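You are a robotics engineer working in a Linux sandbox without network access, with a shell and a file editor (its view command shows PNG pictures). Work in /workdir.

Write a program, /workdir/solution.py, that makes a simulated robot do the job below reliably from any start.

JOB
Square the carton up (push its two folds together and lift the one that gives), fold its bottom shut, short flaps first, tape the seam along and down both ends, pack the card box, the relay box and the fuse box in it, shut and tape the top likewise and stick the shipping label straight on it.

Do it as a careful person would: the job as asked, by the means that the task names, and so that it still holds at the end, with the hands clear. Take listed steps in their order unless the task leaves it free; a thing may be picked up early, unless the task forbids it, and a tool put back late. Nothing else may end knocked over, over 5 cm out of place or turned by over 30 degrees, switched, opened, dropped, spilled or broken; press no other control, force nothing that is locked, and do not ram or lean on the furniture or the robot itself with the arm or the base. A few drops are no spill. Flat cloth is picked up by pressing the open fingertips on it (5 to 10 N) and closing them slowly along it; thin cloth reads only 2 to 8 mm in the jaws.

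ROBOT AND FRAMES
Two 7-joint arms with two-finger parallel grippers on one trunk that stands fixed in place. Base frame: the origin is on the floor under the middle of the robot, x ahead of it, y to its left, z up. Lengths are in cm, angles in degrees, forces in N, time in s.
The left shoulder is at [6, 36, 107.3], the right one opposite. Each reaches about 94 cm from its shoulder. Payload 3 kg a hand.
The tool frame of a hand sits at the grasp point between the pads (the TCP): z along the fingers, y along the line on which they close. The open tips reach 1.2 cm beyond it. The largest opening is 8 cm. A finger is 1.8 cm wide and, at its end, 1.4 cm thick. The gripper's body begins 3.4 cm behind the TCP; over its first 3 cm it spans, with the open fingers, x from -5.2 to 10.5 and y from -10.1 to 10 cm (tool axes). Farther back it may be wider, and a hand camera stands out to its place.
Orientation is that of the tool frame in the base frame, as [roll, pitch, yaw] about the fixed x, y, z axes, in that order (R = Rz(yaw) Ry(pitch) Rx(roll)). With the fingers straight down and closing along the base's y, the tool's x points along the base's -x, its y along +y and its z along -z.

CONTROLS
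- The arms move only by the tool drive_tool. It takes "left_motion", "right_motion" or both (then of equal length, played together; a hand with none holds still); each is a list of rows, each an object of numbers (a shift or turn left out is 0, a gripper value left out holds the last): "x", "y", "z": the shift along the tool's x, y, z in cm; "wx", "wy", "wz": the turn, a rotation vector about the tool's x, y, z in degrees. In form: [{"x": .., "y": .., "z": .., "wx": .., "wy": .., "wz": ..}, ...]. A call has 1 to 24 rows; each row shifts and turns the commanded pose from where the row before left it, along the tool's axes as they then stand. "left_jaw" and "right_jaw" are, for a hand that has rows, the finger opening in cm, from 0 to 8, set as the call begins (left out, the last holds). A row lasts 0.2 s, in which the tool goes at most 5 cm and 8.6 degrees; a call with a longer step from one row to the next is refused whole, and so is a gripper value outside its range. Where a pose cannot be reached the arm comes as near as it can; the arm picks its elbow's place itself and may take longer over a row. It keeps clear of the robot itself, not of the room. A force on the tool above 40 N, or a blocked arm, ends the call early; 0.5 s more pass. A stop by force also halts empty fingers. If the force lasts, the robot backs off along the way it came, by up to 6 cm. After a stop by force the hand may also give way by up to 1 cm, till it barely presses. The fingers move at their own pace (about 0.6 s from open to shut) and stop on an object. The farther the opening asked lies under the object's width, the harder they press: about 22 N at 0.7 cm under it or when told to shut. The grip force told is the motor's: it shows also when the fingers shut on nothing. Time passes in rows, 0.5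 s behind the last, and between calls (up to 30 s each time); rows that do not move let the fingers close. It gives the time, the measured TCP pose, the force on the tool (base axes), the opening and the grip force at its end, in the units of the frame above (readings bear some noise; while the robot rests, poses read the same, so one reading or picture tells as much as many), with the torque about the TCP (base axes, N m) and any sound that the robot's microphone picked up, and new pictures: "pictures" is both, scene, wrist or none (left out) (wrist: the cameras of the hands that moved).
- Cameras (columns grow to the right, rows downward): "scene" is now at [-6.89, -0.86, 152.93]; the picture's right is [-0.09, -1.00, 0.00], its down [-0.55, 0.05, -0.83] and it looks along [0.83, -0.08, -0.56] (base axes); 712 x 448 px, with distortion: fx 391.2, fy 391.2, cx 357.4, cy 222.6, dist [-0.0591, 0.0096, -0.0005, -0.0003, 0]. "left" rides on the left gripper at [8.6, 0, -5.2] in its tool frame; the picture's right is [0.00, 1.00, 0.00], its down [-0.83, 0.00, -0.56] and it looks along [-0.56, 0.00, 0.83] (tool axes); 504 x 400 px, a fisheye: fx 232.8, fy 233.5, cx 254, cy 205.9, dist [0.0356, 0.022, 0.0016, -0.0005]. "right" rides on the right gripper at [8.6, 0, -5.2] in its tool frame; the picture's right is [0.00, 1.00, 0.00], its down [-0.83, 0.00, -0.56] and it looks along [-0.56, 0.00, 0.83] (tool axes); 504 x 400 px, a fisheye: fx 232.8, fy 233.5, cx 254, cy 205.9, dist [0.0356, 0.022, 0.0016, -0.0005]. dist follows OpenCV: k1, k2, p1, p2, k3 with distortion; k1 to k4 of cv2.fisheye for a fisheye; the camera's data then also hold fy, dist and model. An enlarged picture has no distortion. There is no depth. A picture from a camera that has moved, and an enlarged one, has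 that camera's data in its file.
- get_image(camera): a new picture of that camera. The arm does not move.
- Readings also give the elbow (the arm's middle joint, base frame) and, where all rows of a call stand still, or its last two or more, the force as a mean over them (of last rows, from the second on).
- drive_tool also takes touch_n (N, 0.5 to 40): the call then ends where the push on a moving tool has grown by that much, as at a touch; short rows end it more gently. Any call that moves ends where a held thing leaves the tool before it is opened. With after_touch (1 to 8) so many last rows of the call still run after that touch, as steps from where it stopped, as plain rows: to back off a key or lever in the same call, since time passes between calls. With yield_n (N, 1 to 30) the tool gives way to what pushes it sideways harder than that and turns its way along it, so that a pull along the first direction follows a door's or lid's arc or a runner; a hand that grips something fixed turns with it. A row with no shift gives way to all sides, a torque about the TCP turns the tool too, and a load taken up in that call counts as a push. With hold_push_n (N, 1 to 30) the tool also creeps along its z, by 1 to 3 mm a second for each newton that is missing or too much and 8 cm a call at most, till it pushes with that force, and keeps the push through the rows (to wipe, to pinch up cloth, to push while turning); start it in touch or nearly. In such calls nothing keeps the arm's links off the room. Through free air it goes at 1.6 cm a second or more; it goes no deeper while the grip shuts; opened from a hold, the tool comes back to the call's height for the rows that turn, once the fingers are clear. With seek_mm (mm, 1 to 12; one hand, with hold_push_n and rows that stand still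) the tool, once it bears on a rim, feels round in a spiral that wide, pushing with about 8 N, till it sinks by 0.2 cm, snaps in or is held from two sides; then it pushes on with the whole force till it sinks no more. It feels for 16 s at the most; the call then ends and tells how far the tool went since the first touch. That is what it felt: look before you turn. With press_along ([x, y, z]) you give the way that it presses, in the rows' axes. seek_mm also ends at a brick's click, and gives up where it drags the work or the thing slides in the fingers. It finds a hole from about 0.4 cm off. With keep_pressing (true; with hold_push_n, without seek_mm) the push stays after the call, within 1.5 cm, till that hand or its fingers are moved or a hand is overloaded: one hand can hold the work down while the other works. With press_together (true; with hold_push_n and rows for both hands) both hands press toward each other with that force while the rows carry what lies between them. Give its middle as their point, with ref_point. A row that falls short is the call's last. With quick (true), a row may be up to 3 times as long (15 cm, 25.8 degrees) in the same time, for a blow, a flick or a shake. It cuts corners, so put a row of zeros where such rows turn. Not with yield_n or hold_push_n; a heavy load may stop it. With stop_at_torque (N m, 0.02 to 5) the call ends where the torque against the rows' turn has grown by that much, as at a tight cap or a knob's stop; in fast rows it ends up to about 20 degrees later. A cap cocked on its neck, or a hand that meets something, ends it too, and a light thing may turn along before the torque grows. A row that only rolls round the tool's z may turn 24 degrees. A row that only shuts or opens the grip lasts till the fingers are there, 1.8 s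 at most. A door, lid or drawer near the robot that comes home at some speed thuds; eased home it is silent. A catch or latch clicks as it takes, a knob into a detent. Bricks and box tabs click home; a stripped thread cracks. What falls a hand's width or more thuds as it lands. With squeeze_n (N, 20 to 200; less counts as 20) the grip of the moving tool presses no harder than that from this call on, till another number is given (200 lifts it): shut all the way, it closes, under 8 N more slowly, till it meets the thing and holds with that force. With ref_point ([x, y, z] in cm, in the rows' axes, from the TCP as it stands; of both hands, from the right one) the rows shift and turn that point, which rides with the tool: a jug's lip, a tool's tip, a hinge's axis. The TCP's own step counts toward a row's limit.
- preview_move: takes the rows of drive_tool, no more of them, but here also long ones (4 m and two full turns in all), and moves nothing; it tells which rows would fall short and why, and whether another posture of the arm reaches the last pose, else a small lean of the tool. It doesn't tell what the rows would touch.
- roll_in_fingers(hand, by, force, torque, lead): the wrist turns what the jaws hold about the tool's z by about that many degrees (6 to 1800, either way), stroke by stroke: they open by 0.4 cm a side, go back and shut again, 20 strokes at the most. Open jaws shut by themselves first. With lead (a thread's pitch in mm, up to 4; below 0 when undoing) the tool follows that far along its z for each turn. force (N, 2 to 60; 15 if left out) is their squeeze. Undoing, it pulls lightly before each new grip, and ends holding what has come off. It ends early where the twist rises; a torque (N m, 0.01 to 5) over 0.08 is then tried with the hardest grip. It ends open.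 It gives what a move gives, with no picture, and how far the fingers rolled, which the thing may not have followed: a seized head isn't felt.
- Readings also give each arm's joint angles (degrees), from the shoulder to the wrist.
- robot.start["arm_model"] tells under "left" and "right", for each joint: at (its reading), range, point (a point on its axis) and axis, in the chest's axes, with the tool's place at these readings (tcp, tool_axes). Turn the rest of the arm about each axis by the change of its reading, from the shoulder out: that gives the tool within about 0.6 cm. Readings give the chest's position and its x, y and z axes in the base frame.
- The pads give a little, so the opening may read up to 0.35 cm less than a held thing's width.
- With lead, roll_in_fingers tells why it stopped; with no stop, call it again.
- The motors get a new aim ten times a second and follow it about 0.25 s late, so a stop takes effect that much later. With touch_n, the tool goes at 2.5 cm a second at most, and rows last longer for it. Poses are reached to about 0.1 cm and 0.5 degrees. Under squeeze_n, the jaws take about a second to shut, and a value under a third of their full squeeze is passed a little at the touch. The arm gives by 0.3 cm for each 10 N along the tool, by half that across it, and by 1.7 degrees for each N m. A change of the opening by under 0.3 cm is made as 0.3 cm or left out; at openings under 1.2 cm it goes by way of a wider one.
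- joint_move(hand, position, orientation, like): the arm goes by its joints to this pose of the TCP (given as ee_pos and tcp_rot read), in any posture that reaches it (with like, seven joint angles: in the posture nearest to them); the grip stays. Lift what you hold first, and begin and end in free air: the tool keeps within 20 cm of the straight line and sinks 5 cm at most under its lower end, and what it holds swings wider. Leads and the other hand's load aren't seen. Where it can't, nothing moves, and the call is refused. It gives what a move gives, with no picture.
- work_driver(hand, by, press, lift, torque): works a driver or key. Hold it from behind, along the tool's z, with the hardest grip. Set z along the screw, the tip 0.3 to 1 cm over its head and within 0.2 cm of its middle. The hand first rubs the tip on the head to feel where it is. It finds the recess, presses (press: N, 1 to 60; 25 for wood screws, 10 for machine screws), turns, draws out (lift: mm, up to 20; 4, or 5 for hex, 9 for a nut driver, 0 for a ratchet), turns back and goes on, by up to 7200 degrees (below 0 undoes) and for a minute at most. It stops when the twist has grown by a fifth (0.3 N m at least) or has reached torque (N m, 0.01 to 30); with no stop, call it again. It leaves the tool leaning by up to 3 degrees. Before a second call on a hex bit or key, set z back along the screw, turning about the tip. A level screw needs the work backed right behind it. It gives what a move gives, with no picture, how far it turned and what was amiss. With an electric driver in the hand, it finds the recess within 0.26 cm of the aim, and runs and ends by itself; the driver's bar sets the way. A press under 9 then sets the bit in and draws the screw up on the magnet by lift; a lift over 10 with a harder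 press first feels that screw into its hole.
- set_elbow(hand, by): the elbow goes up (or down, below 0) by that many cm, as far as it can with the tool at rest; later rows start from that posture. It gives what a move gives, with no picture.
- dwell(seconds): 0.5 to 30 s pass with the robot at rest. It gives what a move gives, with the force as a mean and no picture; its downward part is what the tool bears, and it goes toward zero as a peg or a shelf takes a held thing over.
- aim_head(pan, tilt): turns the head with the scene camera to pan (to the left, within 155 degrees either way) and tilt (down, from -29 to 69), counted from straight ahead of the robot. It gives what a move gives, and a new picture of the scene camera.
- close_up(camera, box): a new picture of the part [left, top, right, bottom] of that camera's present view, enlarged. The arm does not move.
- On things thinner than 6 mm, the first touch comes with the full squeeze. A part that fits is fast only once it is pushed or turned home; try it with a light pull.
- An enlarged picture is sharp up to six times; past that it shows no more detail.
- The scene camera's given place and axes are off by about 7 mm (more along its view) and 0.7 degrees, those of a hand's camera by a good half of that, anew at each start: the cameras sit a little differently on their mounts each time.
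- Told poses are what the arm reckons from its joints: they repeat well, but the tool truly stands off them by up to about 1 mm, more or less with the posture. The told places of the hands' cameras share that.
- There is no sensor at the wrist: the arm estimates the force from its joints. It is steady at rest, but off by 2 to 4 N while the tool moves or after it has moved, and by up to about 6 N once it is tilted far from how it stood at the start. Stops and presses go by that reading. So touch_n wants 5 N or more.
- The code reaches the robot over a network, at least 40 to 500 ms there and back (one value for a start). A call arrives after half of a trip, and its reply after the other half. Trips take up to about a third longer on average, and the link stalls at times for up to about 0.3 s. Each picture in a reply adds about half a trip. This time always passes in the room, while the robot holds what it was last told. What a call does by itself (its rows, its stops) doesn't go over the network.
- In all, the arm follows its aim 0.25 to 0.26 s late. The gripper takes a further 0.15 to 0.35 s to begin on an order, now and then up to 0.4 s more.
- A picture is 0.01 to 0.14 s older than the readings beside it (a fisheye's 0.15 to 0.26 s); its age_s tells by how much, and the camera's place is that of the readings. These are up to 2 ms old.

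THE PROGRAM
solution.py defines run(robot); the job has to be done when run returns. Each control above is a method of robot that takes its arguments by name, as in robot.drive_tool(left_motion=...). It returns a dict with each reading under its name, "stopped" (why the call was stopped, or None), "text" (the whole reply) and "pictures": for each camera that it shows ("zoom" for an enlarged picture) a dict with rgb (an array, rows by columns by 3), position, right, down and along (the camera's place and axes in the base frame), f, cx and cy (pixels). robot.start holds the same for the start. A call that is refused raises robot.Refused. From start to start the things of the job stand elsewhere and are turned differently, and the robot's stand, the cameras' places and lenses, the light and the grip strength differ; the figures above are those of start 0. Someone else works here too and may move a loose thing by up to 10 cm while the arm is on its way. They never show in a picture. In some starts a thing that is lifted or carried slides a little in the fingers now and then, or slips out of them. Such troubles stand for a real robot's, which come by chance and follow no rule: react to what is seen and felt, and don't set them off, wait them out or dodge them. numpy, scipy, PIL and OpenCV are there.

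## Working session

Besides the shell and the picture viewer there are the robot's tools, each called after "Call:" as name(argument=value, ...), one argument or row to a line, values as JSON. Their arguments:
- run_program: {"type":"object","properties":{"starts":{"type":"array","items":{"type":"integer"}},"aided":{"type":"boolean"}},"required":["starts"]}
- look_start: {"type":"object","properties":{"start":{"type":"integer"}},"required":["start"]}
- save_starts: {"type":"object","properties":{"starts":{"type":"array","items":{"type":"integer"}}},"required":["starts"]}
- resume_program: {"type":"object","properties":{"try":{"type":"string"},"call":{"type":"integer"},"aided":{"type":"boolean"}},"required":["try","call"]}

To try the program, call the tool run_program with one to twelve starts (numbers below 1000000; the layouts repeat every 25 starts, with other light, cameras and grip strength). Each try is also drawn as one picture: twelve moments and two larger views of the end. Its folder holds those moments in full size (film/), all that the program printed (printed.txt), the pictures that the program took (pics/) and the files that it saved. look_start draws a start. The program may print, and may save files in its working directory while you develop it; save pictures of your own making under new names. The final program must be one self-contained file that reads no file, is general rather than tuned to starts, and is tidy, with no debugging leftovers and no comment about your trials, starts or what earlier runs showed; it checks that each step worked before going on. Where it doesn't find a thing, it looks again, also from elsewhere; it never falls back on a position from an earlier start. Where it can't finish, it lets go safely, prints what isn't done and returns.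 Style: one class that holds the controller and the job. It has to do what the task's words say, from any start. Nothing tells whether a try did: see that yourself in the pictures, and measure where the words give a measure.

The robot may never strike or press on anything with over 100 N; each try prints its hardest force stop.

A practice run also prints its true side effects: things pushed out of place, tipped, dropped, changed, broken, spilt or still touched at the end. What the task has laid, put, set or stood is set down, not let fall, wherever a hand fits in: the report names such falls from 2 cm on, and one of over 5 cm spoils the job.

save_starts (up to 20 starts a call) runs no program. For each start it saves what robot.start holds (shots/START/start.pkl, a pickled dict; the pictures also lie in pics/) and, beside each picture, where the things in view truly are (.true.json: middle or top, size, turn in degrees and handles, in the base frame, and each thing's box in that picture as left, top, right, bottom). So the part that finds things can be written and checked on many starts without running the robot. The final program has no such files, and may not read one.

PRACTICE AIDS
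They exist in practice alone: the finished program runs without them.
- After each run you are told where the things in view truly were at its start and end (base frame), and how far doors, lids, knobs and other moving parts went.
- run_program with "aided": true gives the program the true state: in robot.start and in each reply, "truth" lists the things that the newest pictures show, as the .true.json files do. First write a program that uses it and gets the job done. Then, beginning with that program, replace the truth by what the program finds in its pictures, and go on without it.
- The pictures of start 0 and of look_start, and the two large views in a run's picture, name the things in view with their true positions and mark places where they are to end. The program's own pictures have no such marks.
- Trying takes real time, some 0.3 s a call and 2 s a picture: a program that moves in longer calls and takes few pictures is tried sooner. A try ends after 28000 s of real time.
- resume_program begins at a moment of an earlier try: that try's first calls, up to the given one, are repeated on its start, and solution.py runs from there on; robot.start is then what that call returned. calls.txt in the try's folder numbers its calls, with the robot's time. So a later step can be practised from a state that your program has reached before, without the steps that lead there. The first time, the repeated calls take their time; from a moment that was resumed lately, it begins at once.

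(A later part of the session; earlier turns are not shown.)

```bash
cd /workdir; cat src/e_box.py src/f_erect.py src/z_run.py; cat dev/build.py dev/hook.py dev/log.sh
```

```text
    # ------------------------------------------------------------ handling the boxes

    def room(self, poses, opening, *but):
        """The least gap between a hand in these poses and the things."""
        others = self.bulk(*but)
        return min(gap(hand_parts(pose, opening), others) for pose in poses)

    def free_opening(self, hand, name, pose, grasp, room):
        """The widest opening with which the hand has room for this grasp of the box at pose, or None."""
        target, width = within(pose, grasp), BOXES[name][1]
        if reachable(hand, target) and reachable(hand, raised(target, 11)):
            for opening in (8, width + 2, width + 0.9):
                if self.room([raised(target, z) for z in (0, 3, 6)], opening, name) >= room:
                    return opening
        return None

    def grasps(self, name):
        """Grasps of a box in its own frame, from the plainest on."""
        length, _, height = BOXES[name]
        options = itertools.product((0, 1, -1, 2, -2, 3, -3), (0, 16, -16, 30, -30, 42), (0, 180))
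        for shift, pitch, flip in sorted(options, key=lambda o: abs(o[0]) + abs(o[1]) / 12):
            yield vec(shift * (length / 2 - 1.5) / 3, 0, TABLE + height - 0.7), rz(flip) @ DOWN @ ry(pitch)

    def free_spots(self, name, wanted):
        """Wanted places for a box that leave room for the fingers, from the handiest on."""
        now, others, size = self.things[name], self.bulk(name), vec(*BOXES[name])
        spots = [vec(x, y, now[2] + wrap(yaw - now[2], 180)) for x in np.arange(self.front + 3, 90, 1.5)
                 for y in np.arange(self.left_edge - 3, -2, -1.5) for yaw in (0, 45, 90, 135)]
        for spot in sorted(spots, key=lambda s: np.hypot(*(s - now)[:2]) + abs(s[2] - now[2]) / 30 + max(s[0] - 70, 0)):
            x, y, _ = abs(rz(spot[2])) @ size / 2
            if spot[0] - x > self.front - 1 and spot[1] + y < self.left_edge:
                if gap(on_table([cuboid(UP, size / 2 + (0, 1.5, 0))], spot), others) > 1.2 and wanted(name, spot):
                    yield spot

    def plan_shift(self, names, wanted):
        """The easiest way to take one of the boxes to a spot where it is wanted: hand, box, grasp, opening, spot."""
        spots = {name: list(itertools.islice(self.free_spots(name, wanted), 150)) for name in names}
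        for room, hand, name in itertools.product((0.8, 0.2), HANDS, names):
            now = self.things[name]
            for grasp in self.grasps(name):
                opening = self.free_opening(hand, name, now, grasp, room)
                for spot in spots[name] if opening else ():
                    twist = wrist_angle(hand, within(spot, grasp)) - wrist_angle(hand, within(now, grasp))
                    if abs(twist) < 150 and self.free_opening(hand, name, spot, grasp, 0.6):
                        return hand, name, grasp, opening, spot
        raise RuntimeError(f'there is no way to move the {names[0]}')

    def take(self, hand, name, grasp, opening):
        """Closes the hand on a box. Returns False, with the hand clear, if the box has been moved."""
        self.reach(hand, raised(within(self.things[name], grasp), 11), opening)
        if not self.stayed(name, hand):
            return False
        target, width = within(self.things[name], grasp), BOXES[name][1]
        self.move({hand: [raised(target, 5.5)]}, step=2.5)
        if self.move({hand: [target]}, step=1, touch=8):
            self.grip(hand, width - 1)
            if abs(self.opening(hand) - width) < 0.5:
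                return True
            self.grip(hand, opening)
        self.lift(hand, 11)
        self.find(name)
        return False

    def carry(self, hand, name, grasp, spot):
        """Carries the held box to the spot, no higher than the things on the way ask for, and sets it down."""
        now, others, width = self.things[name], self.bulk(name), BOXES[name][1]
        stations = np.linspace(now, spot, int(np.hypot(*(spot - now)[:2]) / 2 + abs(spot[2] - now[2]) / 15) + 2)
        way = [within(station, grasp) for station in stations]
        for height in (1.5, 4.6, 9, 20):
            if (min(gap(placed(box_parts(name, station), height * UP, np.eye(3)), others) for station in stations) > 0.7
                    and self.room([raised(pose, height) for pose in way], width, name) > 0.4):
                break
        self.move({hand: [raised(pose, height) for pose in way] + [raised(way[-1], 1.5)]}, step=2.5)
        self.move({hand: [raised(way[-1], -0.1)]}, step=0.8, touch=8)
        self.things[name] = spot
        self.grip(hand, width + 0.9)
        self.lift(hand, 11, step=2.5)

    def shift(self, names, wanted):
        """Moves those of the boxes that aren't where they are wanted(name, pose)."""
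        for _ in range(3 * len(names) + 2):
            astray = [name for name in names if not wanted(name, self.things[name])]
            if not astray:
                return
            hand, name, grasp, opening, spot = self.plan_shift(astray, wanted)
            self.park(RIGHT if hand == LEFT else LEFT)
            if self.take(hand, name, grasp, opening):
                self.carry(hand, name, grasp, spot)
                self.stayed(name, hand)
        raise RuntimeError('a box does not stay where it is needed')

    # ------------------------------------------------------------ erecting the carton

    def flat_goal(self):
        return vec(self.front + 8.5, -16, 0)

    def out_of_the_way(self, name, pose):
        """Whether a box leaves room for the carton and for the left hand that works on it."""
        goal = self.flat_goal()
        lane = on_table([cuboid((0, 18, 2), (4, 9, 2)), cuboid((1, 0, 2), (14, 18, 2))], goal)
        fold = on_table([cuboid((-3, HALF_L, 2), (11, 1.5, 2))], self.things['carton'])
        return gap(box_parts(name, pose), np.vstack([lane, fold])) > 1.5

    def slide_flat(self):
        """Clamps the flat carton between the closed fingertips and slides it within easy reach."""
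        def fingertips(hand, inward, z=TABLE + 0.3):
            return at_fold(hand, offset, inward + BOARD * (abs(offset) > HALF_H), z)

        def merit(x, hand):
            poses = [within(flat, at_fold(hand, x, -1, TABLE + 0.3)) for flat in (self.things['carton'], goal)]
            return min(self.room(poses, 0, 'carton'), 1) - abs(x) / 20 - 50 * max(stretch(hand, poses[0]) - 0.99, 0)

        goal = self.flat_goal()
        offset = max((0, -3, 3, -8, 8, -11), key=lambda x: min(merit(x, hand) for hand in HANDS))
        for hand in HANDS:
            self.reach(hand, within(self.things['carton'], fingertips(hand, -1, TABLE + 11)), 0)
        if not self.stayed('carton', *HANDS):
            return
        flat = self.things['carton']
        self.together(lambda hand: [fingertips(hand, -1, TABLE + 4)], frame=flat, step=2.5)
        if self.together(lambda hand: [fingertips(hand, -1)], frame=flat, step=1, touch=8):
            inward = self.close_in(fingertips, flat, 10, 1.5)
            way = np.linspace(flat, goal, 8)
            self.together(lambda hand: [within(station, fingertips(hand, inward)) for station in way], step=1.2, turn=3)
            self.together(lambda hand: [fingertips(hand, -1)], frame=goal, step=1)
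            self.things['carton'] = goal
        self.together(lambda hand: [raised(self.aim[hand], 11)], step=2.5)

    def prepare_flat(self):
        """Makes room, brings the flat carton to its place and leaves the hands over its folds."""
        for _ in range(6):
            self.shift(list(BOXES), self.out_of_the_way)
            if (abs(self.things['carton'] - self.flat_goal()) > (1.5, 2, 4)).any():
                self.slide_flat()
                continue
            for hand in HANDS:
                self.reach(hand, within(self.things['carton'], at_fold(hand, 0, -1, TABLE + 11)), 5)
            if self.stayed('carton', *HANDS):
                return
        raise RuntimeError('the flat carton does not come to its place')

    def square_up(self):
        """Pushes the two folds together, lifts the right one, which gives, and swings it over the top."""
        def low(hand, inward):
            return at_fold(hand, 0, inward, TABLE + (0.3 if hand == LEFT else 1.05))

        def swung(hand, angle):
            if hand == LEFT:
                tilt, back = np.interp(angle, (45, 75), (8, 20)), np.interp(angle, (30, 60, 88, 102), (0, 0.4, 0.8, 13))
                return at_fold(hand, 0, -back, TABLE + 0.3 + 0.015 * tilt + np.interp(angle, (88, 102), (0, 5)), tilt)
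            radius = 2 * HALF_W - np.interp(angle, (22, 45, 80, 100), (0, 0.3, 0.3, 0.6))
            return at_fold(hand, 0, 2 * HALF_W - radius * cos(angle) - BOARD * sin(angle),
                           TABLE + BOARD * (1 - cos(angle)) + radius * sin(angle))

        for push in (24, 28, 32):
            self.prepare_flat()
            flat = self.things['carton']
            self.together(lambda hand: [raised(low(hand, -1), 4)], frame=flat, step=2.5)
            if not self.together(lambda hand: [low(hand, -1)], frame=flat, step=1, touch=8):
                raise RuntimeError('something lies beside the folds')
            self.close_in(low, flat, push, 3)
            self.lift(RIGHT, 3, step=0.3)
            self.together(lambda hand: [swung(hand, angle) for angle in range(18, 103, 7)], frame=flat, step=1.2)
            # Folded card springs back: bend it on to its stop, then let it come back slowly.
            self.move({RIGHT: [swung(RIGHT, angle) for angle in (109, 116, 123)]}, flat, step=1.2)
            self.move({RIGHT: [swung(RIGHT, angle) for angle in (130, 137, 144)]}, flat, step=0.5, touch=12)
            self.move({RIGHT: [swung(RIGHT, angle) for angle in range(123, 66, -7)]}, flat, step=0.5, touch=10)
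            self.lift(RIGHT, 6, step=1.5)
            self.park()
            view = self.zoom(skeleton(lying_carton(flat, 60)))
            numbers, share = refine([view], self.mounts, lambda trial: [(lying_carton(trial, trial[3]), 'brown')],
                                    (*flat, 75), (3, 3, 10, 20), (3, 1.2, 0.5), self.bulk('carton'))
            if share > 0.6 and numbers[3] > 58:
                self.things['carton'], self.form = numbers[:3], (lying_carton, numbers[3])
                return
            self.find('carton')
        raise RuntimeError('the carton does not open')

    def hands_beside(self, pose, jaws):
        """Brings both hands to pose(hand, inward) in the carton's frame, a little short of its walls."""
        for _ in range(4):
            carton = self.things['carton']
            for hand in HANDS:
                self.reach(hand, self.aloft(hand, (within(carton, pose(hand, -9))[0], leaning(hand, 0))), jaws)
            if self.stayed('carton', *HANDS):
                carton = self.things['carton']
                self.together(lambda hand: [raised(pose(hand, -5), 16), raised(pose(hand, -4), 6)], frame=carton)
                if self.together(lambda hand: [pose(hand, -4)], frame=carton, step=1, touch=10):
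                    return carton
                self.together(lambda hand: [raised(self.aim[hand], 16)], step=2)
        raise RuntimeError('the hands do not get beside the carton')

    def stand_up(self):
        """Squeezes the tube square between both hands and stands it on its top flaps."""
        def held(hand, inward, z=TABLE + 11.2, roll=-90, y=-11.2 * cos(self.form[1]) / sin(self.form[1])):
            return sideways(hand, vec(0, y, z), roll, HALF_L + BOARD - inward)

        tube = self.hands_beside(held, np.interp(self.form[1], (60, 72), (4, 7)))
        inward = self.close_in(held, tube, 11, 2.5)
        self.together(lambda hand: [held(hand, inward, TABLE + 15)], frame=tube, step=1)
        goal = vec(self.bench[0] + 2.35, self.bench[1], 0)
        rolls = [(TABLE + 22, roll) for roll in range(-90, 1, 15)] + [(TABLE + 15.5, 0)]
        self.together(lambda hand: [held(hand, inward, z, roll, 0) for z, roll in rolls], frame=goal, step=2, turn=6)
        self.together(lambda hand: [held(hand, inward, TABLE + 13.5, 0, 0)], frame=goal, step=0.4)
        self.together(lambda hand: [held(hand, -3, TABLE + 13.5, 0, 0)], frame=goal, step=0.7)
        self.things['carton'], self.form = vec(*self.bench[:2], 90), (standing_carton, BOTTOM_RIM, (0, 0, 0, 0))
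        self.together(lambda hand: [held(hand, -8, TABLE + 34, 0, 0)], frame=goal)
        self.find('carton')

    # ------------------------------------------------------------ the whole job

    def steps(self):
        return [('find the things', self.survey), ('square the carton up', self.square_up),
                ('stand it upside down', self.stand_up)]

    def work(self):
        for what, step in self.steps():
            step()


def run(robot):
    Packer(robot).work()
#!/usr/bin/env python3
# build.py final | dev [LAST] [RUN STAGE] | exp RUN CALL < snippet (defines EXP(self))
import sys,glob,pickle,zlib,base64,os
src=''.join(open(f).read() for f in sorted(glob.glob('/workdir/src/*.py'))); a=sys.argv
enc=lambda st:base64.b64encode(zlib.compress(pickle.dumps(st))).decode()
run=lambda n:sorted(glob.glob(f'/workdir/runs/{n}*'))[0]
if a[1]=='exp':
    d=run(a[2]); n=int(a[3])
    if os.path.exists(d+'/at.pkl'): at,head=pickle.load(open(d+'/at.pkl','rb')); st=dict(at[n],head=head,stage=0)
    else: st=pickle.load(open(d+'/state1.pkl','rb')); st['calls']=n; del st['aim']
    src+=open('/workdir/dev/hook.py').read()+f'LAST=99\nSTATE={enc(st)!r}\n'+sys.stdin.read(); print('resume',os.path.basename(d),'call',n)
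elif a[1]=='dev':
    last=int(a[2]) if len(a)>2 else 99; s=''
    if len(a)>3:
        d=run(a[3]); st=pickle.load(open(f'{d}/state{a[4]}.pkl','rb')); s=enc(st); print('resume',os.path.basename(d),'call',st['calls'])
    src+=open('/workdir/dev/hook.py').read()+f'LAST={last}\nSTATE={s!r}\n'
open('/workdir/solution.py','w').write(src); compile(src,'s','exec'); print(src.count('\n'),'lines')


# ================= dev hook
AT = {}
import copy, pickle, base64, zlib, time, traceback, sys
np.set_printoptions(precision=2, suppress=True, linewidth=200)
_refine, _search = refine, search
def refine(views, *a, **k):
    r = _refine(views, *a, **k); f = sys._getframe(1)
    print('   fit', f.f_locals.get('name', f.f_code.co_name), '+'.join(v['camera'][0] for v in views), r[0][-4:], '%.2f' % r[1], DEV.err(f.f_locals.get('name'), r[0])); return r
def search(*a, **k):
    r = _search(*a, **k); print('   search', r[0], '%.2f' % r[1]); return r
class Dev(Packer):
    calls = 0; T = {}
    def call(self, control, **a):
        try: r = super().call(control, **a)
        except self.robot.Refused as e:
            print('REFUSED', control, e); raise
        self.calls += 1; AT[self.calls] = copy.deepcopy({k: self.__dict__[k] for k in self.__dict__ if k not in ('robot', 'reading', 'head', 'heard', 'form')}); AT[self.calls]['form'] = (self.form[0].__name__, *self.form[1:])
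        if control == 'joint_move': AT[self.calls]['aim'][a['hand']] = self.pose(a['hand'])
        for t in r.get('truth') or []: self.T[t['name']] = t
        f = sys._getframe(1); chain = []
        while f:
            if f.f_locals.get('self') is self and f.f_code.co_name not in ('move', 'together', 'work', 'call', '<lambda>', '<genexpr>'): chain.append('%s:%d' % (f.f_code.co_name, f.f_lineno))
            f = f.f_back
        lines = [l[:230] for l in r['text'].split('\n') if any(k in l for k in ('out of reach', 'leant', 'heard', 'would meet', 'stopped in', 'left the'))]
        if control in ('drive_tool', 'joint_move'):
            hs = [h for h in HANDS if h + '_motion' in a or a.get('hand') == h]
            LOG.write('%d %s %s %s\n' % (self.calls, control[0], '<'.join(chain[:3]), ' | '.join('%s %s F%s M%s w%.2f' % (h[0], self.pose(h)[0].round(1), self.force(h).round(0), r[h + '_moment'], self.opening(h)) for h in hs)) + ''.join('      > %s\n' % l for l in lines)); LOG.flush()
        if r['stopped'] or any('heard' not in l for l in lines): print('  #%d' % self.calls, '<'.join(chain[:2]), r['stopped'] and r['stopped'][:110] or lines)
        return r
    def err(self, name, p):
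        t = self.T.get({'gun': 'red tape gun', 'label': 'shipping label'}.get(name, name))
        if not t or len(p) != 3: return ''
        c, yaw = vec(*t['centre']), t['yaw'] + 90 * (name == 'label')
        if name == 'carton':
            if self.form[0] is lying_carton: yaw += 90
            else:
                c = c + 8.67 * min((rz(yaw + 90)[:, 0], rz(yaw - 90)[:, 0]), key=lambda d: np.hypot(*(c + 8.67 * d - p)[:2]))
        return 'err %s' % vec(*(p - c)[:2], wrap(p[2] - yaw, 180)).round(1)
    def show(self, tag='', cam='scene'):
        self.T.clear(); self.call('get_image', camera=cam); t = self.T.get('carton', {})
        print(tag, ' | '.join('%s F%s' % (self.pose(h)[0].round(1), self.force(h).round(0)) for h in HANDS), self.flaps(), t.get('centre'), t.get('yaw'))
    def flaps(self):
        return ' '.join('%s=%.0f' % (''.join(w[0] for w in n.split()[1:3]), t['now']) for n, t in sorted(self.T.items(), key=lambda i: i[0].split()[-2:]) if 'now' in t)
    def work(self):
        first = 0
        if STATE:
            state = pickle.loads(zlib.decompress(base64.b64decode(STATE))); first = state.pop('stage')
            state['form'] = (globals()[state['form'][0]], *state['form'][1:]); self.__dict__.update(state)
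        for i, (what, step) in list(enumerate(self.steps()))[first:LAST] if EXP is None else [(first, ('exp', lambda: EXP(self)))]:
            t0 = time.time()
            try: self.perform(step) if hasattr(self, 'perform') else step()
            except Exception as e:
                print('FAILED', what, repr(e)[:200], [(f.name, f.lineno) for f in traceback.extract_tb(e.__traceback__)][-4:]); self.call('get_image', camera='scene'); print(self.flaps()); return
            print('== %d %s: call %d t %.0f real %.0f' % (i, what, self.calls, self.reading.get('clock', 0), time.time() - t0), self.flaps())
            state = {k: v for k, v in self.__dict__.items() if k not in ('robot', 'reading')}
            state.update(stage=i + 1, form=(self.form[0].__name__, *self.form[1:]), head={k: (v[..., :0] if k == 'rgb' else v) for k, v in self.head.items() if k != 'image'})
            pickle.dump(state, open('state%d.pkl' % (i + 1), 'wb'))
def run(robot):
    global DEV, LOG
    LOG = open('log.txt', 'w'); DEV = Dev(robot); DEV.work()
    pickle.dump((AT, {k: (v[..., :0] if k == 'rgb' else v) for k, v in DEV.head.items() if k != 'image'}), open('at.pkl', 'wb'))
EXP = None
#!/bin/bash
# log.sh RUN from to
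d=$(ls -d /workdir/runs/$1* | head -1); awk -v a=$2 -v b=$3 '/^[0-9]/{n=$1} n>=a&&n<=b' $d/log.txt | sed -e 's/  */ /g; s/\[ /[/g; s/ \]/]/g; s/\. / /g; s/\.\]/]/g; s/<[a-z_]*:[0-9]*<[a-z_]*:[0-9]* / /' | cut -c1-${4:-200}
```

```bash
cd /workdir; ls runs | tail -20; cat dev/plan.py
```

```text
040_start10
041_start10
042_start10
043_start19
044_start0
044_start1
044_start13
044_start14
044_start16
044_start17
044_start22
044_start4
044_start6
044_start7
044_start8
044_start9
045_start0
046_start0
047_start0
048_start0
import sys,glob,time; sys.path.insert(0,'/workdir/dev')
import lay
exec(''.join(open(f).read() for f in sorted(glob.glob('/workdir/src/*.py'))))
np.set_printoptions(precision=0,suppress=True,linewidth=200)
def world(s,left=None):
    T=lay.truth(s); o={n:vec(*T[n]['centre'][:2],T[n]['yaw']) for n in BOXES if n in T}
    t=T['carton inside']; o['carton']=vec(*(vec(*t['top'])+4.45*rz(t['yaw'])[:,1])[:2],t['yaw']+90)
    t=T['shipping label']; o['label']=vec(*t['centre'][:2],t['yaw']+90)
    P=Packer.__new__(Packer); P.things=o; P.form=(lying_carton,2.); P.front=59.9 if s==16 else 54.75; P.bench=vec(min(P.front+12.8,70.5),-20,-6)
    P.left_edge=[38,33,38,38,38,38,38,43,28,28,43,38,38,33,38,33,33,33,33,28,38,38,38,28,38][s]-.3; return P
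def sim(P):
    P.log=[]
    def take(hand,name,grasp,opening): P.log.append('%s(%.0f p%.0f o%.1f)'%(hand[0].upper()+name[:2],grasp[0][0],math.degrees(math.asin(grasp[1][2,0])),opening)); return True
    def carry(hand,name,grasp,spot): P.log.append('>%s'%spot); P.things[name]=spot
    P.take,P.carry,P.stayed=take,carry,lambda *a:True; P.park=P.stayed
if __name__=='__main__':
  for s in range(25):
    P=world(s); sim(P); t0=time.time()
    try: P.shift(list(BOXES),P.out_of_the_way); r='ok'
    except RuntimeError as e: r='FAIL'
    print(s,r,'%.1fs'%(time.time()-t0),' '.join(P.log))
```

View /workdir/start0/pics/000_scene.png

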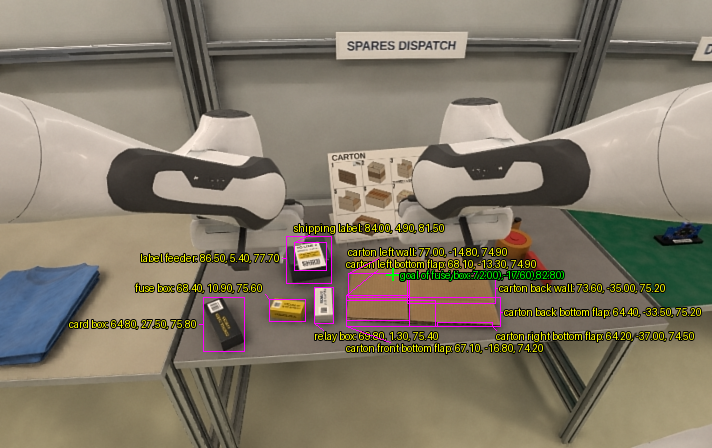

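```bash
cd /workdir; for n in 022 023 032 034 035; do echo "#### $n"; awk '/^def run/{p=1} p' runs/${n}_start10/solution.py; done
```

```text
#### 022
def run(robot):
    b=B(robot); b.v=False
    pv={L:V(66,-1.8,92.3),R_:V(65.8,-26.2,92.3)}
    def fork(h,a,z,w=8):
        s=1 if h==L else -1
        return pv[h]+V(0,s*(1.3+w/2-a),z+1.15),DOWN
    def f(*az,pic='scene',**kw):
        b.path(left=[fork(L,*p) for p in az],right=[fork(R_,*p) for p in az],step=1,pictures=pic,**kw); print(az[-1],b.F(L),b.F(R_),flaps(b)[:50])
    f((3,3),(3.3,-1)); b.note(robot.dwell(seconds=30)); print(b.F(L),b.F(R_)); f((3,5))
    f((3,3),(3.3,-1)); b.note(robot.dwell(seconds=30));b.note(robot.dwell(seconds=30)); print(b.F(L),b.F(R_)); f((3,5))
    b.note(robot.dwell(seconds=20)); b.img(); print(flaps(b)[:50])
    f((3.3,0),(3.3,-3.6)); f((2.8,-3.6)); f((2.3,-3.6)); f((2,-3.6)); f((3.3,-3.6),(3.3,5))
#### 023
def run(robot):
    b=B(robot); b.v=False
    C=V(65.85,-14.05,0)
    R0=Rz(90)@DOWN
    b.path(left=[(V(62,12,108),None)],right=[(V(68,-28,110),None),(V(74.4,-14,108),R0),(V(74.4,-14,100),R0)],jaw={R_:4})
    b.grip(R_,0)
    b.path(right=[(C+Rz(-a)@V(8.55,0,100),Rz(-a)@R0) for a in range(5,91,5)],pictures='scene'); print(flaps(b))
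    b.grip(R_,5); b.rel(R_,[0,0,6],pictures='scene'); print(flaps(b))
    T=b.T; pv={L:V(*T['carton front bottom flap']['pivot']),R_:V(*T['carton back bottom flap']['pivot'])}; print(pv)
    if pv[L][1]<pv[R_][1]: pv={L:pv[R_],R_:pv[L]}
    def bp(h,th,r,t=35,lift=.2):
        s=1 if h==L else -1; R=Rx(-s*t)@Rz(-s*90)@DOWN; a=math.radians(th)
        p=pv[h]+V(0,-s*(r*math.sin(a)-lift*math.cos(a)),r*math.cos(a)+lift*math.sin(a))
        return p-R@V(-.9 if th<90-t else .9,0,1.15),R
    def f(*ths,r=5.5):
        b.path(left=[bp(L,t,r) for t in ths],right=[bp(R_,t,r) for t in ths],step=1.5,pictures='scene'); print(ths[-1],b.F(L),b.F(R_),flaps(b))
    b.path(left=[(V(66,8,108),bp(L,0,5)[1])],right=[(V(66,-36,108),bp(R_,0,5)[1])],jaw={L:6,R_:6})
    f(-40); f(-10,10,25); f(40,54); f(65,80,90); f(95); f(80,65,50,35,20)
#### 032
def run(robot):
    b=B(robot); b.v=False; gun=gunfn(16); Y=-14.1
    RL=Rx(-35)@Rz(-90)@DOWN; hp=lambda z:(V(70,-8.3,z)-RL@V(.9,0,1.15),RL)
    b.go(L,V(62,10,108)); b.jm(L,V(64,8,108),RL,like=[0,30,20,100,-30,50,-70]); b.go(L,*hp(96),jaw=6); b.go(L,*hp(92.4),step=1); print(b.F(L))
    G=lambda x,z,lean:gun([x,Y,z],-lean)
    def m(*w,**kw):
        b.snd=''; b.path(right=[G(*a) for a in w],step=1,rot=4,**kw); print(w[-1],b.F(R_),b.F(L),b.last['right_moment'],b.last['right_grip_width'],b.snd)
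    m((69,94.6,5),(69,93.6,5)); m((62,93.6,10)); m((54.5,93.6,15)); m((53.3,94,25),(52.4,93.3,40),(52.3,92,55),(52.3,91.6,60)); m((53.3,91.6,60)); m((53.3,89,60)); m((53.3,86.5,60)); print('n',robot._n)
    for lean in (52,46,40,34,28,22):
        m((53.1,86.5,lean))
        if 'snap' in b.snd: break
    m((51,86.5,lean)); m((48,88,lean)); m((46,95,lean));  m((46,100,lean)); b.go(R_,*gun([56,-36,105],0)); b.zoom([54,-14,90],12); print(gtruth(b),flaps(b))
#### 034
def run(robot):
    b=B(robot); b.v=False; gun=gunfn(16); Y=-14.1
    n=V(-1,0,0); G=lambda x,z,phi=-88:gun([x,Y,z],phi,n=n)
    b.go(R_,*G(64,100)); b.go(R_,*G(78,98)); b.go(R_,*G(81,97)); b.go(R_,*G(81,87.5),step=2); f0=b.F(R_); print(f0,b.pose(R_)[0]-b.cmd[R_][0],b.last['right_joint angles'])
    for x in (80,79.5,79,78.6,78.2,77.8,77.4):
        b.snd=''; b.go(R_,*G(x,87.5),step=.3); b.go(R_,*G(x,90.5),step=.7); f=b.F(R_)-f0; m=b.last['right_moment']
        print(x,f,m,b.F(L),b.last['right_grip_width'],b.snd,b.pose(R_)[0]-b.cmd[R_][0])
        if 'rip' in b.snd: break
        b.go(R_,*G(x,87.5),step=.7)
    b.snd=''; b.go(R_,*G(x,92.3),step=.7);b.path(right=[G(79.6,92.6),G(79.6,93.6),G(78.6,94.3),G(77.7,93.6),G(72,93.6)],step=.7); print(b.snd,b.F(R_))
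    b.go(R_,*G(71,105)); print(b.snd); b.go(R_,*gun([56,-36,105],0),pictures='scene'); print(gtruth(b),flaps(b))
    b.rel(L,[0,10,8]); b.go(L,*lookat(V(86,3,101),V(78,-14,91),V(0,0,1)),pictures='both'); b.zoom([78,-14,91],10,L)
#### 035
def run(robot):
    b=B(robot); b.v=False
    Rt=Ry(-15)@DOWN; tg=V(-5,-1.7,0.2); G0=Rz(10); gp=V(75.7,-55.6,76.9)+G0@tg
    b.go(L,V(70,12,106)); b.jm(L,V(60,12,108),DOWN,like=[20,9,5,110,0,61,25])
    b.go(R_,gp+V(-5,5,22),G0@Rt); b.go(R_,gp+V(0,0,3),pictures='both'); print(gtruth(b),b.F(R_))
    for z in (1,.5,.2,0): b.go(R_,gp+V(0,0,z),step=.5); print(z,b.F(R_))
    b.grip(R_,5); b.rel(R_,[0,0,15],pictures='both'); print(gtruth(b))
    b.go(R_,V(60,-40,105),DOWN,jaw=7); b.grip(L,7)
    both=lambda c,rho,half:dict(left=[sq2(L,c,rho,half,25)],right=[sq2(R_,c,rho,half,25)])
    c=V(66.2,-14.1,87.0); U=V(0,0,1)
    b.path(**both(c+12*U,-90,14)); b.path(**both(c+12*U,-180,14)); b.path(**both(c,-180,11))
    for half in (9.2,8.8,8.5,8.25):
        b.path(**both(c,-180,half),step=.6); print(half,b.F(L),b.F(R_))
    b.path(**both(c+9*U,-180,8.25),step=2,pictures='scene'); print(b.F(L),b.F(R_),flaps(b))
    c2=V(68,-14.1,96)
    w=[both(c2,r,8.25) for r in range(-174,1,6)]
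    b.path(left=[a[L][0] for a in w[:15]],right=[a[R_][0] for a in w[:15]],pictures='scene'); print(b.F(L),b.F(R_),flaps(b))
    b.path(left=[a[L][0] for a in w[15:]],right=[a[R_][0] for a in w[15:]],pictures='scene'); print(b.F(L),b.F(R_),flaps(b))
    b.path(**both(V(68,-14.1,82),0,8.25),step=2)
    for z in (81,80.5,80.2,79.9): b.path(**both(V(68,-14.1,z),0,8.25),step=.4); print(z,b.F(L),b.F(R_))
    b.path(**both(V(68,-14.1,z),0,12),step=1); b.path(**both(V(66,-14.1,100),0,18),pictures='scene'); print(flaps(b))
    for t in b.last['truth']:
        if 'top' in t['name']: print(t['name'],t['pivot'],t['axis'])
    print(robot._n)
```

```bash
cd /workdir; for n in 038 039 040 042; do echo "#### $n"; awk '/^def run/{p=1} p' runs/${n}_start10/solution.py; done; grep -n "def pinch" -A8 dev/lib.py
```

```text
#### 038
def run(robot):
    b=B(robot); b.v=False
    c=V(66.4,-14.1,86.0); U=V(0,0,1)
    b.cmd={h:sq2(h,c+U,-180,8.25,25) for h in (L,R_)}
    both=lambda c,rho,half:dict(left=[sq2(L,c,rho,half,8)],right=[sq2(R_,c,rho,half,8)])
    b.path(left=[(b.cmd[L][0]+V(0,2.5,0),None)],right=[(b.cmd[R_][0]-V(0,2.5,0),None)],step=1)
    b.path(**both(c,-180,11)); b.path(**both(c,-180,8),step=.6); print(b.F(L),b.F(R_))
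    b.path(**both(c+9*U,-180,8),step=2,pictures='scene'); print(b.F(L),b.F(R_),flaps(b))
    c2=V(68,-14.1,96)
    w=[both(c2,r,8) for r in range(-174,1,6)]
    b.path(left=[a[L][0] for a in w[:15]],right=[a[R_][0] for a in w[:15]],pictures='scene'); print(b.F(L),b.F(R_),flaps(b))
    b.path(left=[a[L][0] for a in w[15:]],right=[a[R_][0] for a in w[15:]],pictures='scene'); print(b.F(L),b.F(R_),flaps(b))
    b.path(**both(V(67,-14.1,82.5),0,8),step=2)
    for z in (81.5,81.2,80.9,80.6): b.path(**both(V(67,-14.1,z),0,8),step=.4); print(z,b.F(L),b.F(R_))
    b.path(**both(V(67,-14.1,z),0,12),step=1); b.path(**both(V(66,-14.1,102),0,18),pictures='scene'); print(flaps(b))
    pv={}
    for t in b.last['truth']:
        if 'top' in t['name']: print(t['name'],t['pivot'],t['axis'])
    C=V(*b.T['carton inside']['top']); print(b.T['carton inside'],robot._n)
    def P(h,y,z,t=0):
        s=1 if h==L else -1; R=Rx(-s*t)@Rz(-s*90)@DOWN
        return V(C[0],C[1]+s*y,z)-R@V(0,0,1.15),R
    def f(*w):
        b.path(left=[P(L,*a) for a in w],right=[P(R_,*a) for a in w],step=2,pictures='scene',jaw={L:4,R_:4}); print(w[-1],b.F(L),b.F(R_),b.pose(L)[0]-b.cmd[L][0],flaps(b))
    f((14,102,25)); f((6.5,96,15)); f((6.5,90.5,15)); f((10,90.5,10)); f((13,89,10)); f((14.5,86,10)); f((14.5,84.3,10)); f((14.5,96,10))
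#### 039
def run(robot):
    b=B(robot); b.v=False; C=V(67.15,-14.15,0); U=V(0,0,1)
    b.path(left=[(V(66,5,106),None),(V(62,15,104),DOWN)],right=[(V(66,-36,106),None),(V(55,-45,105),DOWN)],jaw={L:8})
    RP=Rz(90)@DOWN@Ry(16)
    def box(n): return [(t['centre'],t['yaw'],t['tilt']) for t in b.last['truth'] if t['name']==n]
    def pack(n,c,yaw,w,h,dx,roll,floor):
        R=Rz(yaw)@DOWN@Ry(16); g=V(c[0],c[1],74+h-.7)
        b.go(L,g+12*U,R,jaw=8); b.go(L,g,step=2); b.grip(L,w-1); b.rel(L,[0,0,0]); f=b.F(L); b.rel(L,[0,0,22]); print(n,b.last['left_grip_width'],b.last['left_finger_force'],b.F(L)-f)
        R=Ry(-roll)@RP; t=math.radians(abs(roll)); z=floor+(h-.7)*math.cos(t)+w/2*math.sin(t)
        b.go(L,C+V(dx,0,100),R,pictures='both'); print(box(n),b.last['left_joint angles'])
        b.go(L,C+V(dx,0,z+2),step=2,touch_n=8); print(b.F(L),b.pose(L)[0])
        for d in (.6,.2): b.go(L,C+V(dx,0,z+d),step=.5); print(d,b.F(L))
        b.grip(L,w+1,pictures='wrist'); b.rel(L,[0,0,4.5],step=1.5,pictures='both'); print(box(n),flaps(b)[-34:])
    pack('card box',(68,35),4,5.4,3.6,2.8,20,74.7)
    b.go(L,C+V(-1,0,82),RP,jaw=0); b.go(L,C+V(-1,0,77.3),step=1.5); print(b.F(L)); b.grip(L,8); b.go(L,C+V(.9,0,77.3),step=.7); print(b.F(L))
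    b.go(L,C+V(0,0,77.3)); b.go(L,C+V(0,0,100),pictures='both'); print(box('card box'),flaps(b)[-34:])
    pack('relay box',(65.6,23.7),89,4.8,2.8,0,0,74.4); b.go(L,C+V(0,0,100))
    pack('fuse box',(79.4,20.5),182,4.2,3.2,0,0,77.2); b.go(L,C+V(0,0,100),pictures='both')
#### 040
def run(robot):
    b=B(robot); b.v=False; C=V(67.3,-14.0,0); U=V(0,0,1)
    RR={L:Rz(-90)@DOWN,R_:Rz(90)@DOWN}; sg={L:-1,R_:1}
    b.go(L,V(60,5,108)); b.jm(L,V(52,0,108),RR[L],like=[0,10,0,115,0,55,-60])
    def fk(h,out,z): return C+V(sg[h]*(12.2+out),0,83.9+z+1.15),RR[h]
    def f(*w,**kw):
        b.path(left=[fk(L,*a) for a in w],right=[fk(R_,*a) for a in w],pictures='scene',**kw); print(w[-1],b.F(L),b.F(R_),b.pose(R_)[0]-b.cmd[R_][0],flaps(b)[-70:])
    b.go(R_,V(74,-28,104),RR[R_]); f((2.2,12),jaw={L:0,R_:0}); f((2.2,6.3),step=1.5); f((2.2,6.3),jaw={L:8,R_:8}); f((2,3.5),(2,-2.5),step=1); f((2,9),step=2)
    def P(h,y,z,t,dx=0):
        s=1 if h==L else -1; R=Rx(-s*t)@Rz(-s*90)@DOWN
        return V(C[0]+dx,C[1]+s*y,z)-R@V(0,0,1.15),R
    def arc(h,th,r,t,dx=0):
        a=math.radians(th); k=.9*abs(math.cos(math.radians(th+t)))+.2
        return P(h,8.65-r*math.sin(a)+k*math.cos(a),84.3+r*math.cos(a)+k*math.sin(a),t,dx)
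    b.path(left=[(V(50,0,102),None),P(L,22,98,40,-5),P(L,18,88,60,-5)],jaw={L:6})
    b.path(right=[(V(76,-16,98),None),P(R_,1.5,92,15)]); b.go(R_,*P(R_,1.5,83.3,15),step=1,pictures='both'); print(b.F(R_),flaps(b)[-70:])
    for ths in (((-55,7),(-40,7),(-20,7)),((0,6.7),),((15,6.3),),((30,6),),((45,5.5),(60,5)),((75,5),)):
        b.path(left=[arc(L,th,r,60 if th<40 else 55,-5) for th,r in ths],step=1,pictures='scene'); print(ths[-1],b.F(L),b.F(R_),b.pose(L)[0]-b.cmd[L][0],flaps(b)[-70:])
    b.path(right=[P(R_,2.5,90,15),P(R_,6,98,20),P(R_,22,98,35),P(R_,18,88,50)],step=2,pictures='scene',jaw={R_:8}); print(b.F(L),flaps(b)[-70:])
    b.go(L,*arc(L,90,5,50,-5),step=1,pictures='scene'); print(b.F(L),flaps(b)[-70:])
    for ths in (((-55,7),(-40,7),(-20,7),(0,6.7),(15,6.3)),((30,6),(45,5.5),(60,5)),((75,5),(90,5))):
        b.path(right=[arc(R_,th,r,50,2) for th,r in ths],step=1,pictures='scene'); print(ths[-1],b.F(L),b.F(R_),b.pose(R_)[0]-b.cmd[R_][0],flaps(b)[-70:])
    b.path(left=[arc(L,t,5,50,-5) for t in (70,50,30)],right=[arc(R_,t,5,50,2) for t in (70,50,30)],step=1.5,pictures='scene'); print(flaps(b)[-70:])
#### 042
def run(robot):
    b=B(robot); b.v=False
    def lab(s): print(s,[(t['centre'],t['yaw'],t['tilt'],t['foot_top_z']) for t in b.last.get('truth',[]) if t['name']=='shipping label'],b.F(L),b.last['left_grip_width'],b.last['left_finger_force'],heard(b))
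    R=pinch(-60,30,-1); g=V(81.3,14.6,81.6); a=V(.5,-.866,0)
    b.go(L,V(55,20,102)); b.jm(L,g-6*a+V(0,0,10),R,like=[-19,36,28,104,79,34,-36]); b.go(L,g-5*a,jaw=3,step=2,pictures='both'); lab('pre')
    b.go(L,g,step=1,pictures='both'); lab('in')
    b.grip(L,0); b.rel(L,[0,0,0],pictures='both'); lab('shut'); b.zoom(g+V(4,-3,0),12)
    b.rel(L,[0,0,8],step=1,pictures='both'); lab('up'); b.zoom(g+V(4,-3,6),12)
    b.go(L,V(72,10,92),pinch(-60,5,-1),pictures='both'); lab('level'); b.zoom(V(76,7,92),12); print(robot._n)
    b.go(L,V(81.3,14.6,84),pinch(-60,20,-1),step=2,pictures='both'); lab('back')
    b.grip(L,2,pictures='both'); lab('open'); b.zoom(g+V(4,-3,0),12)
    b.rel(L,-4*a,step=.7,pictures='both'); lab('out'); b.zoom(g+V(4,-3,0),12)
134:def pinch(az,t,side=1):
135-    "hand pointing along azimuth az, pitched down t, jaws closing up/down; side=+1 camera to the left of the pointing direction"
136-    return Rz(az)@Ry(t)@frame([1,0,0],x=[0,side,0])
```

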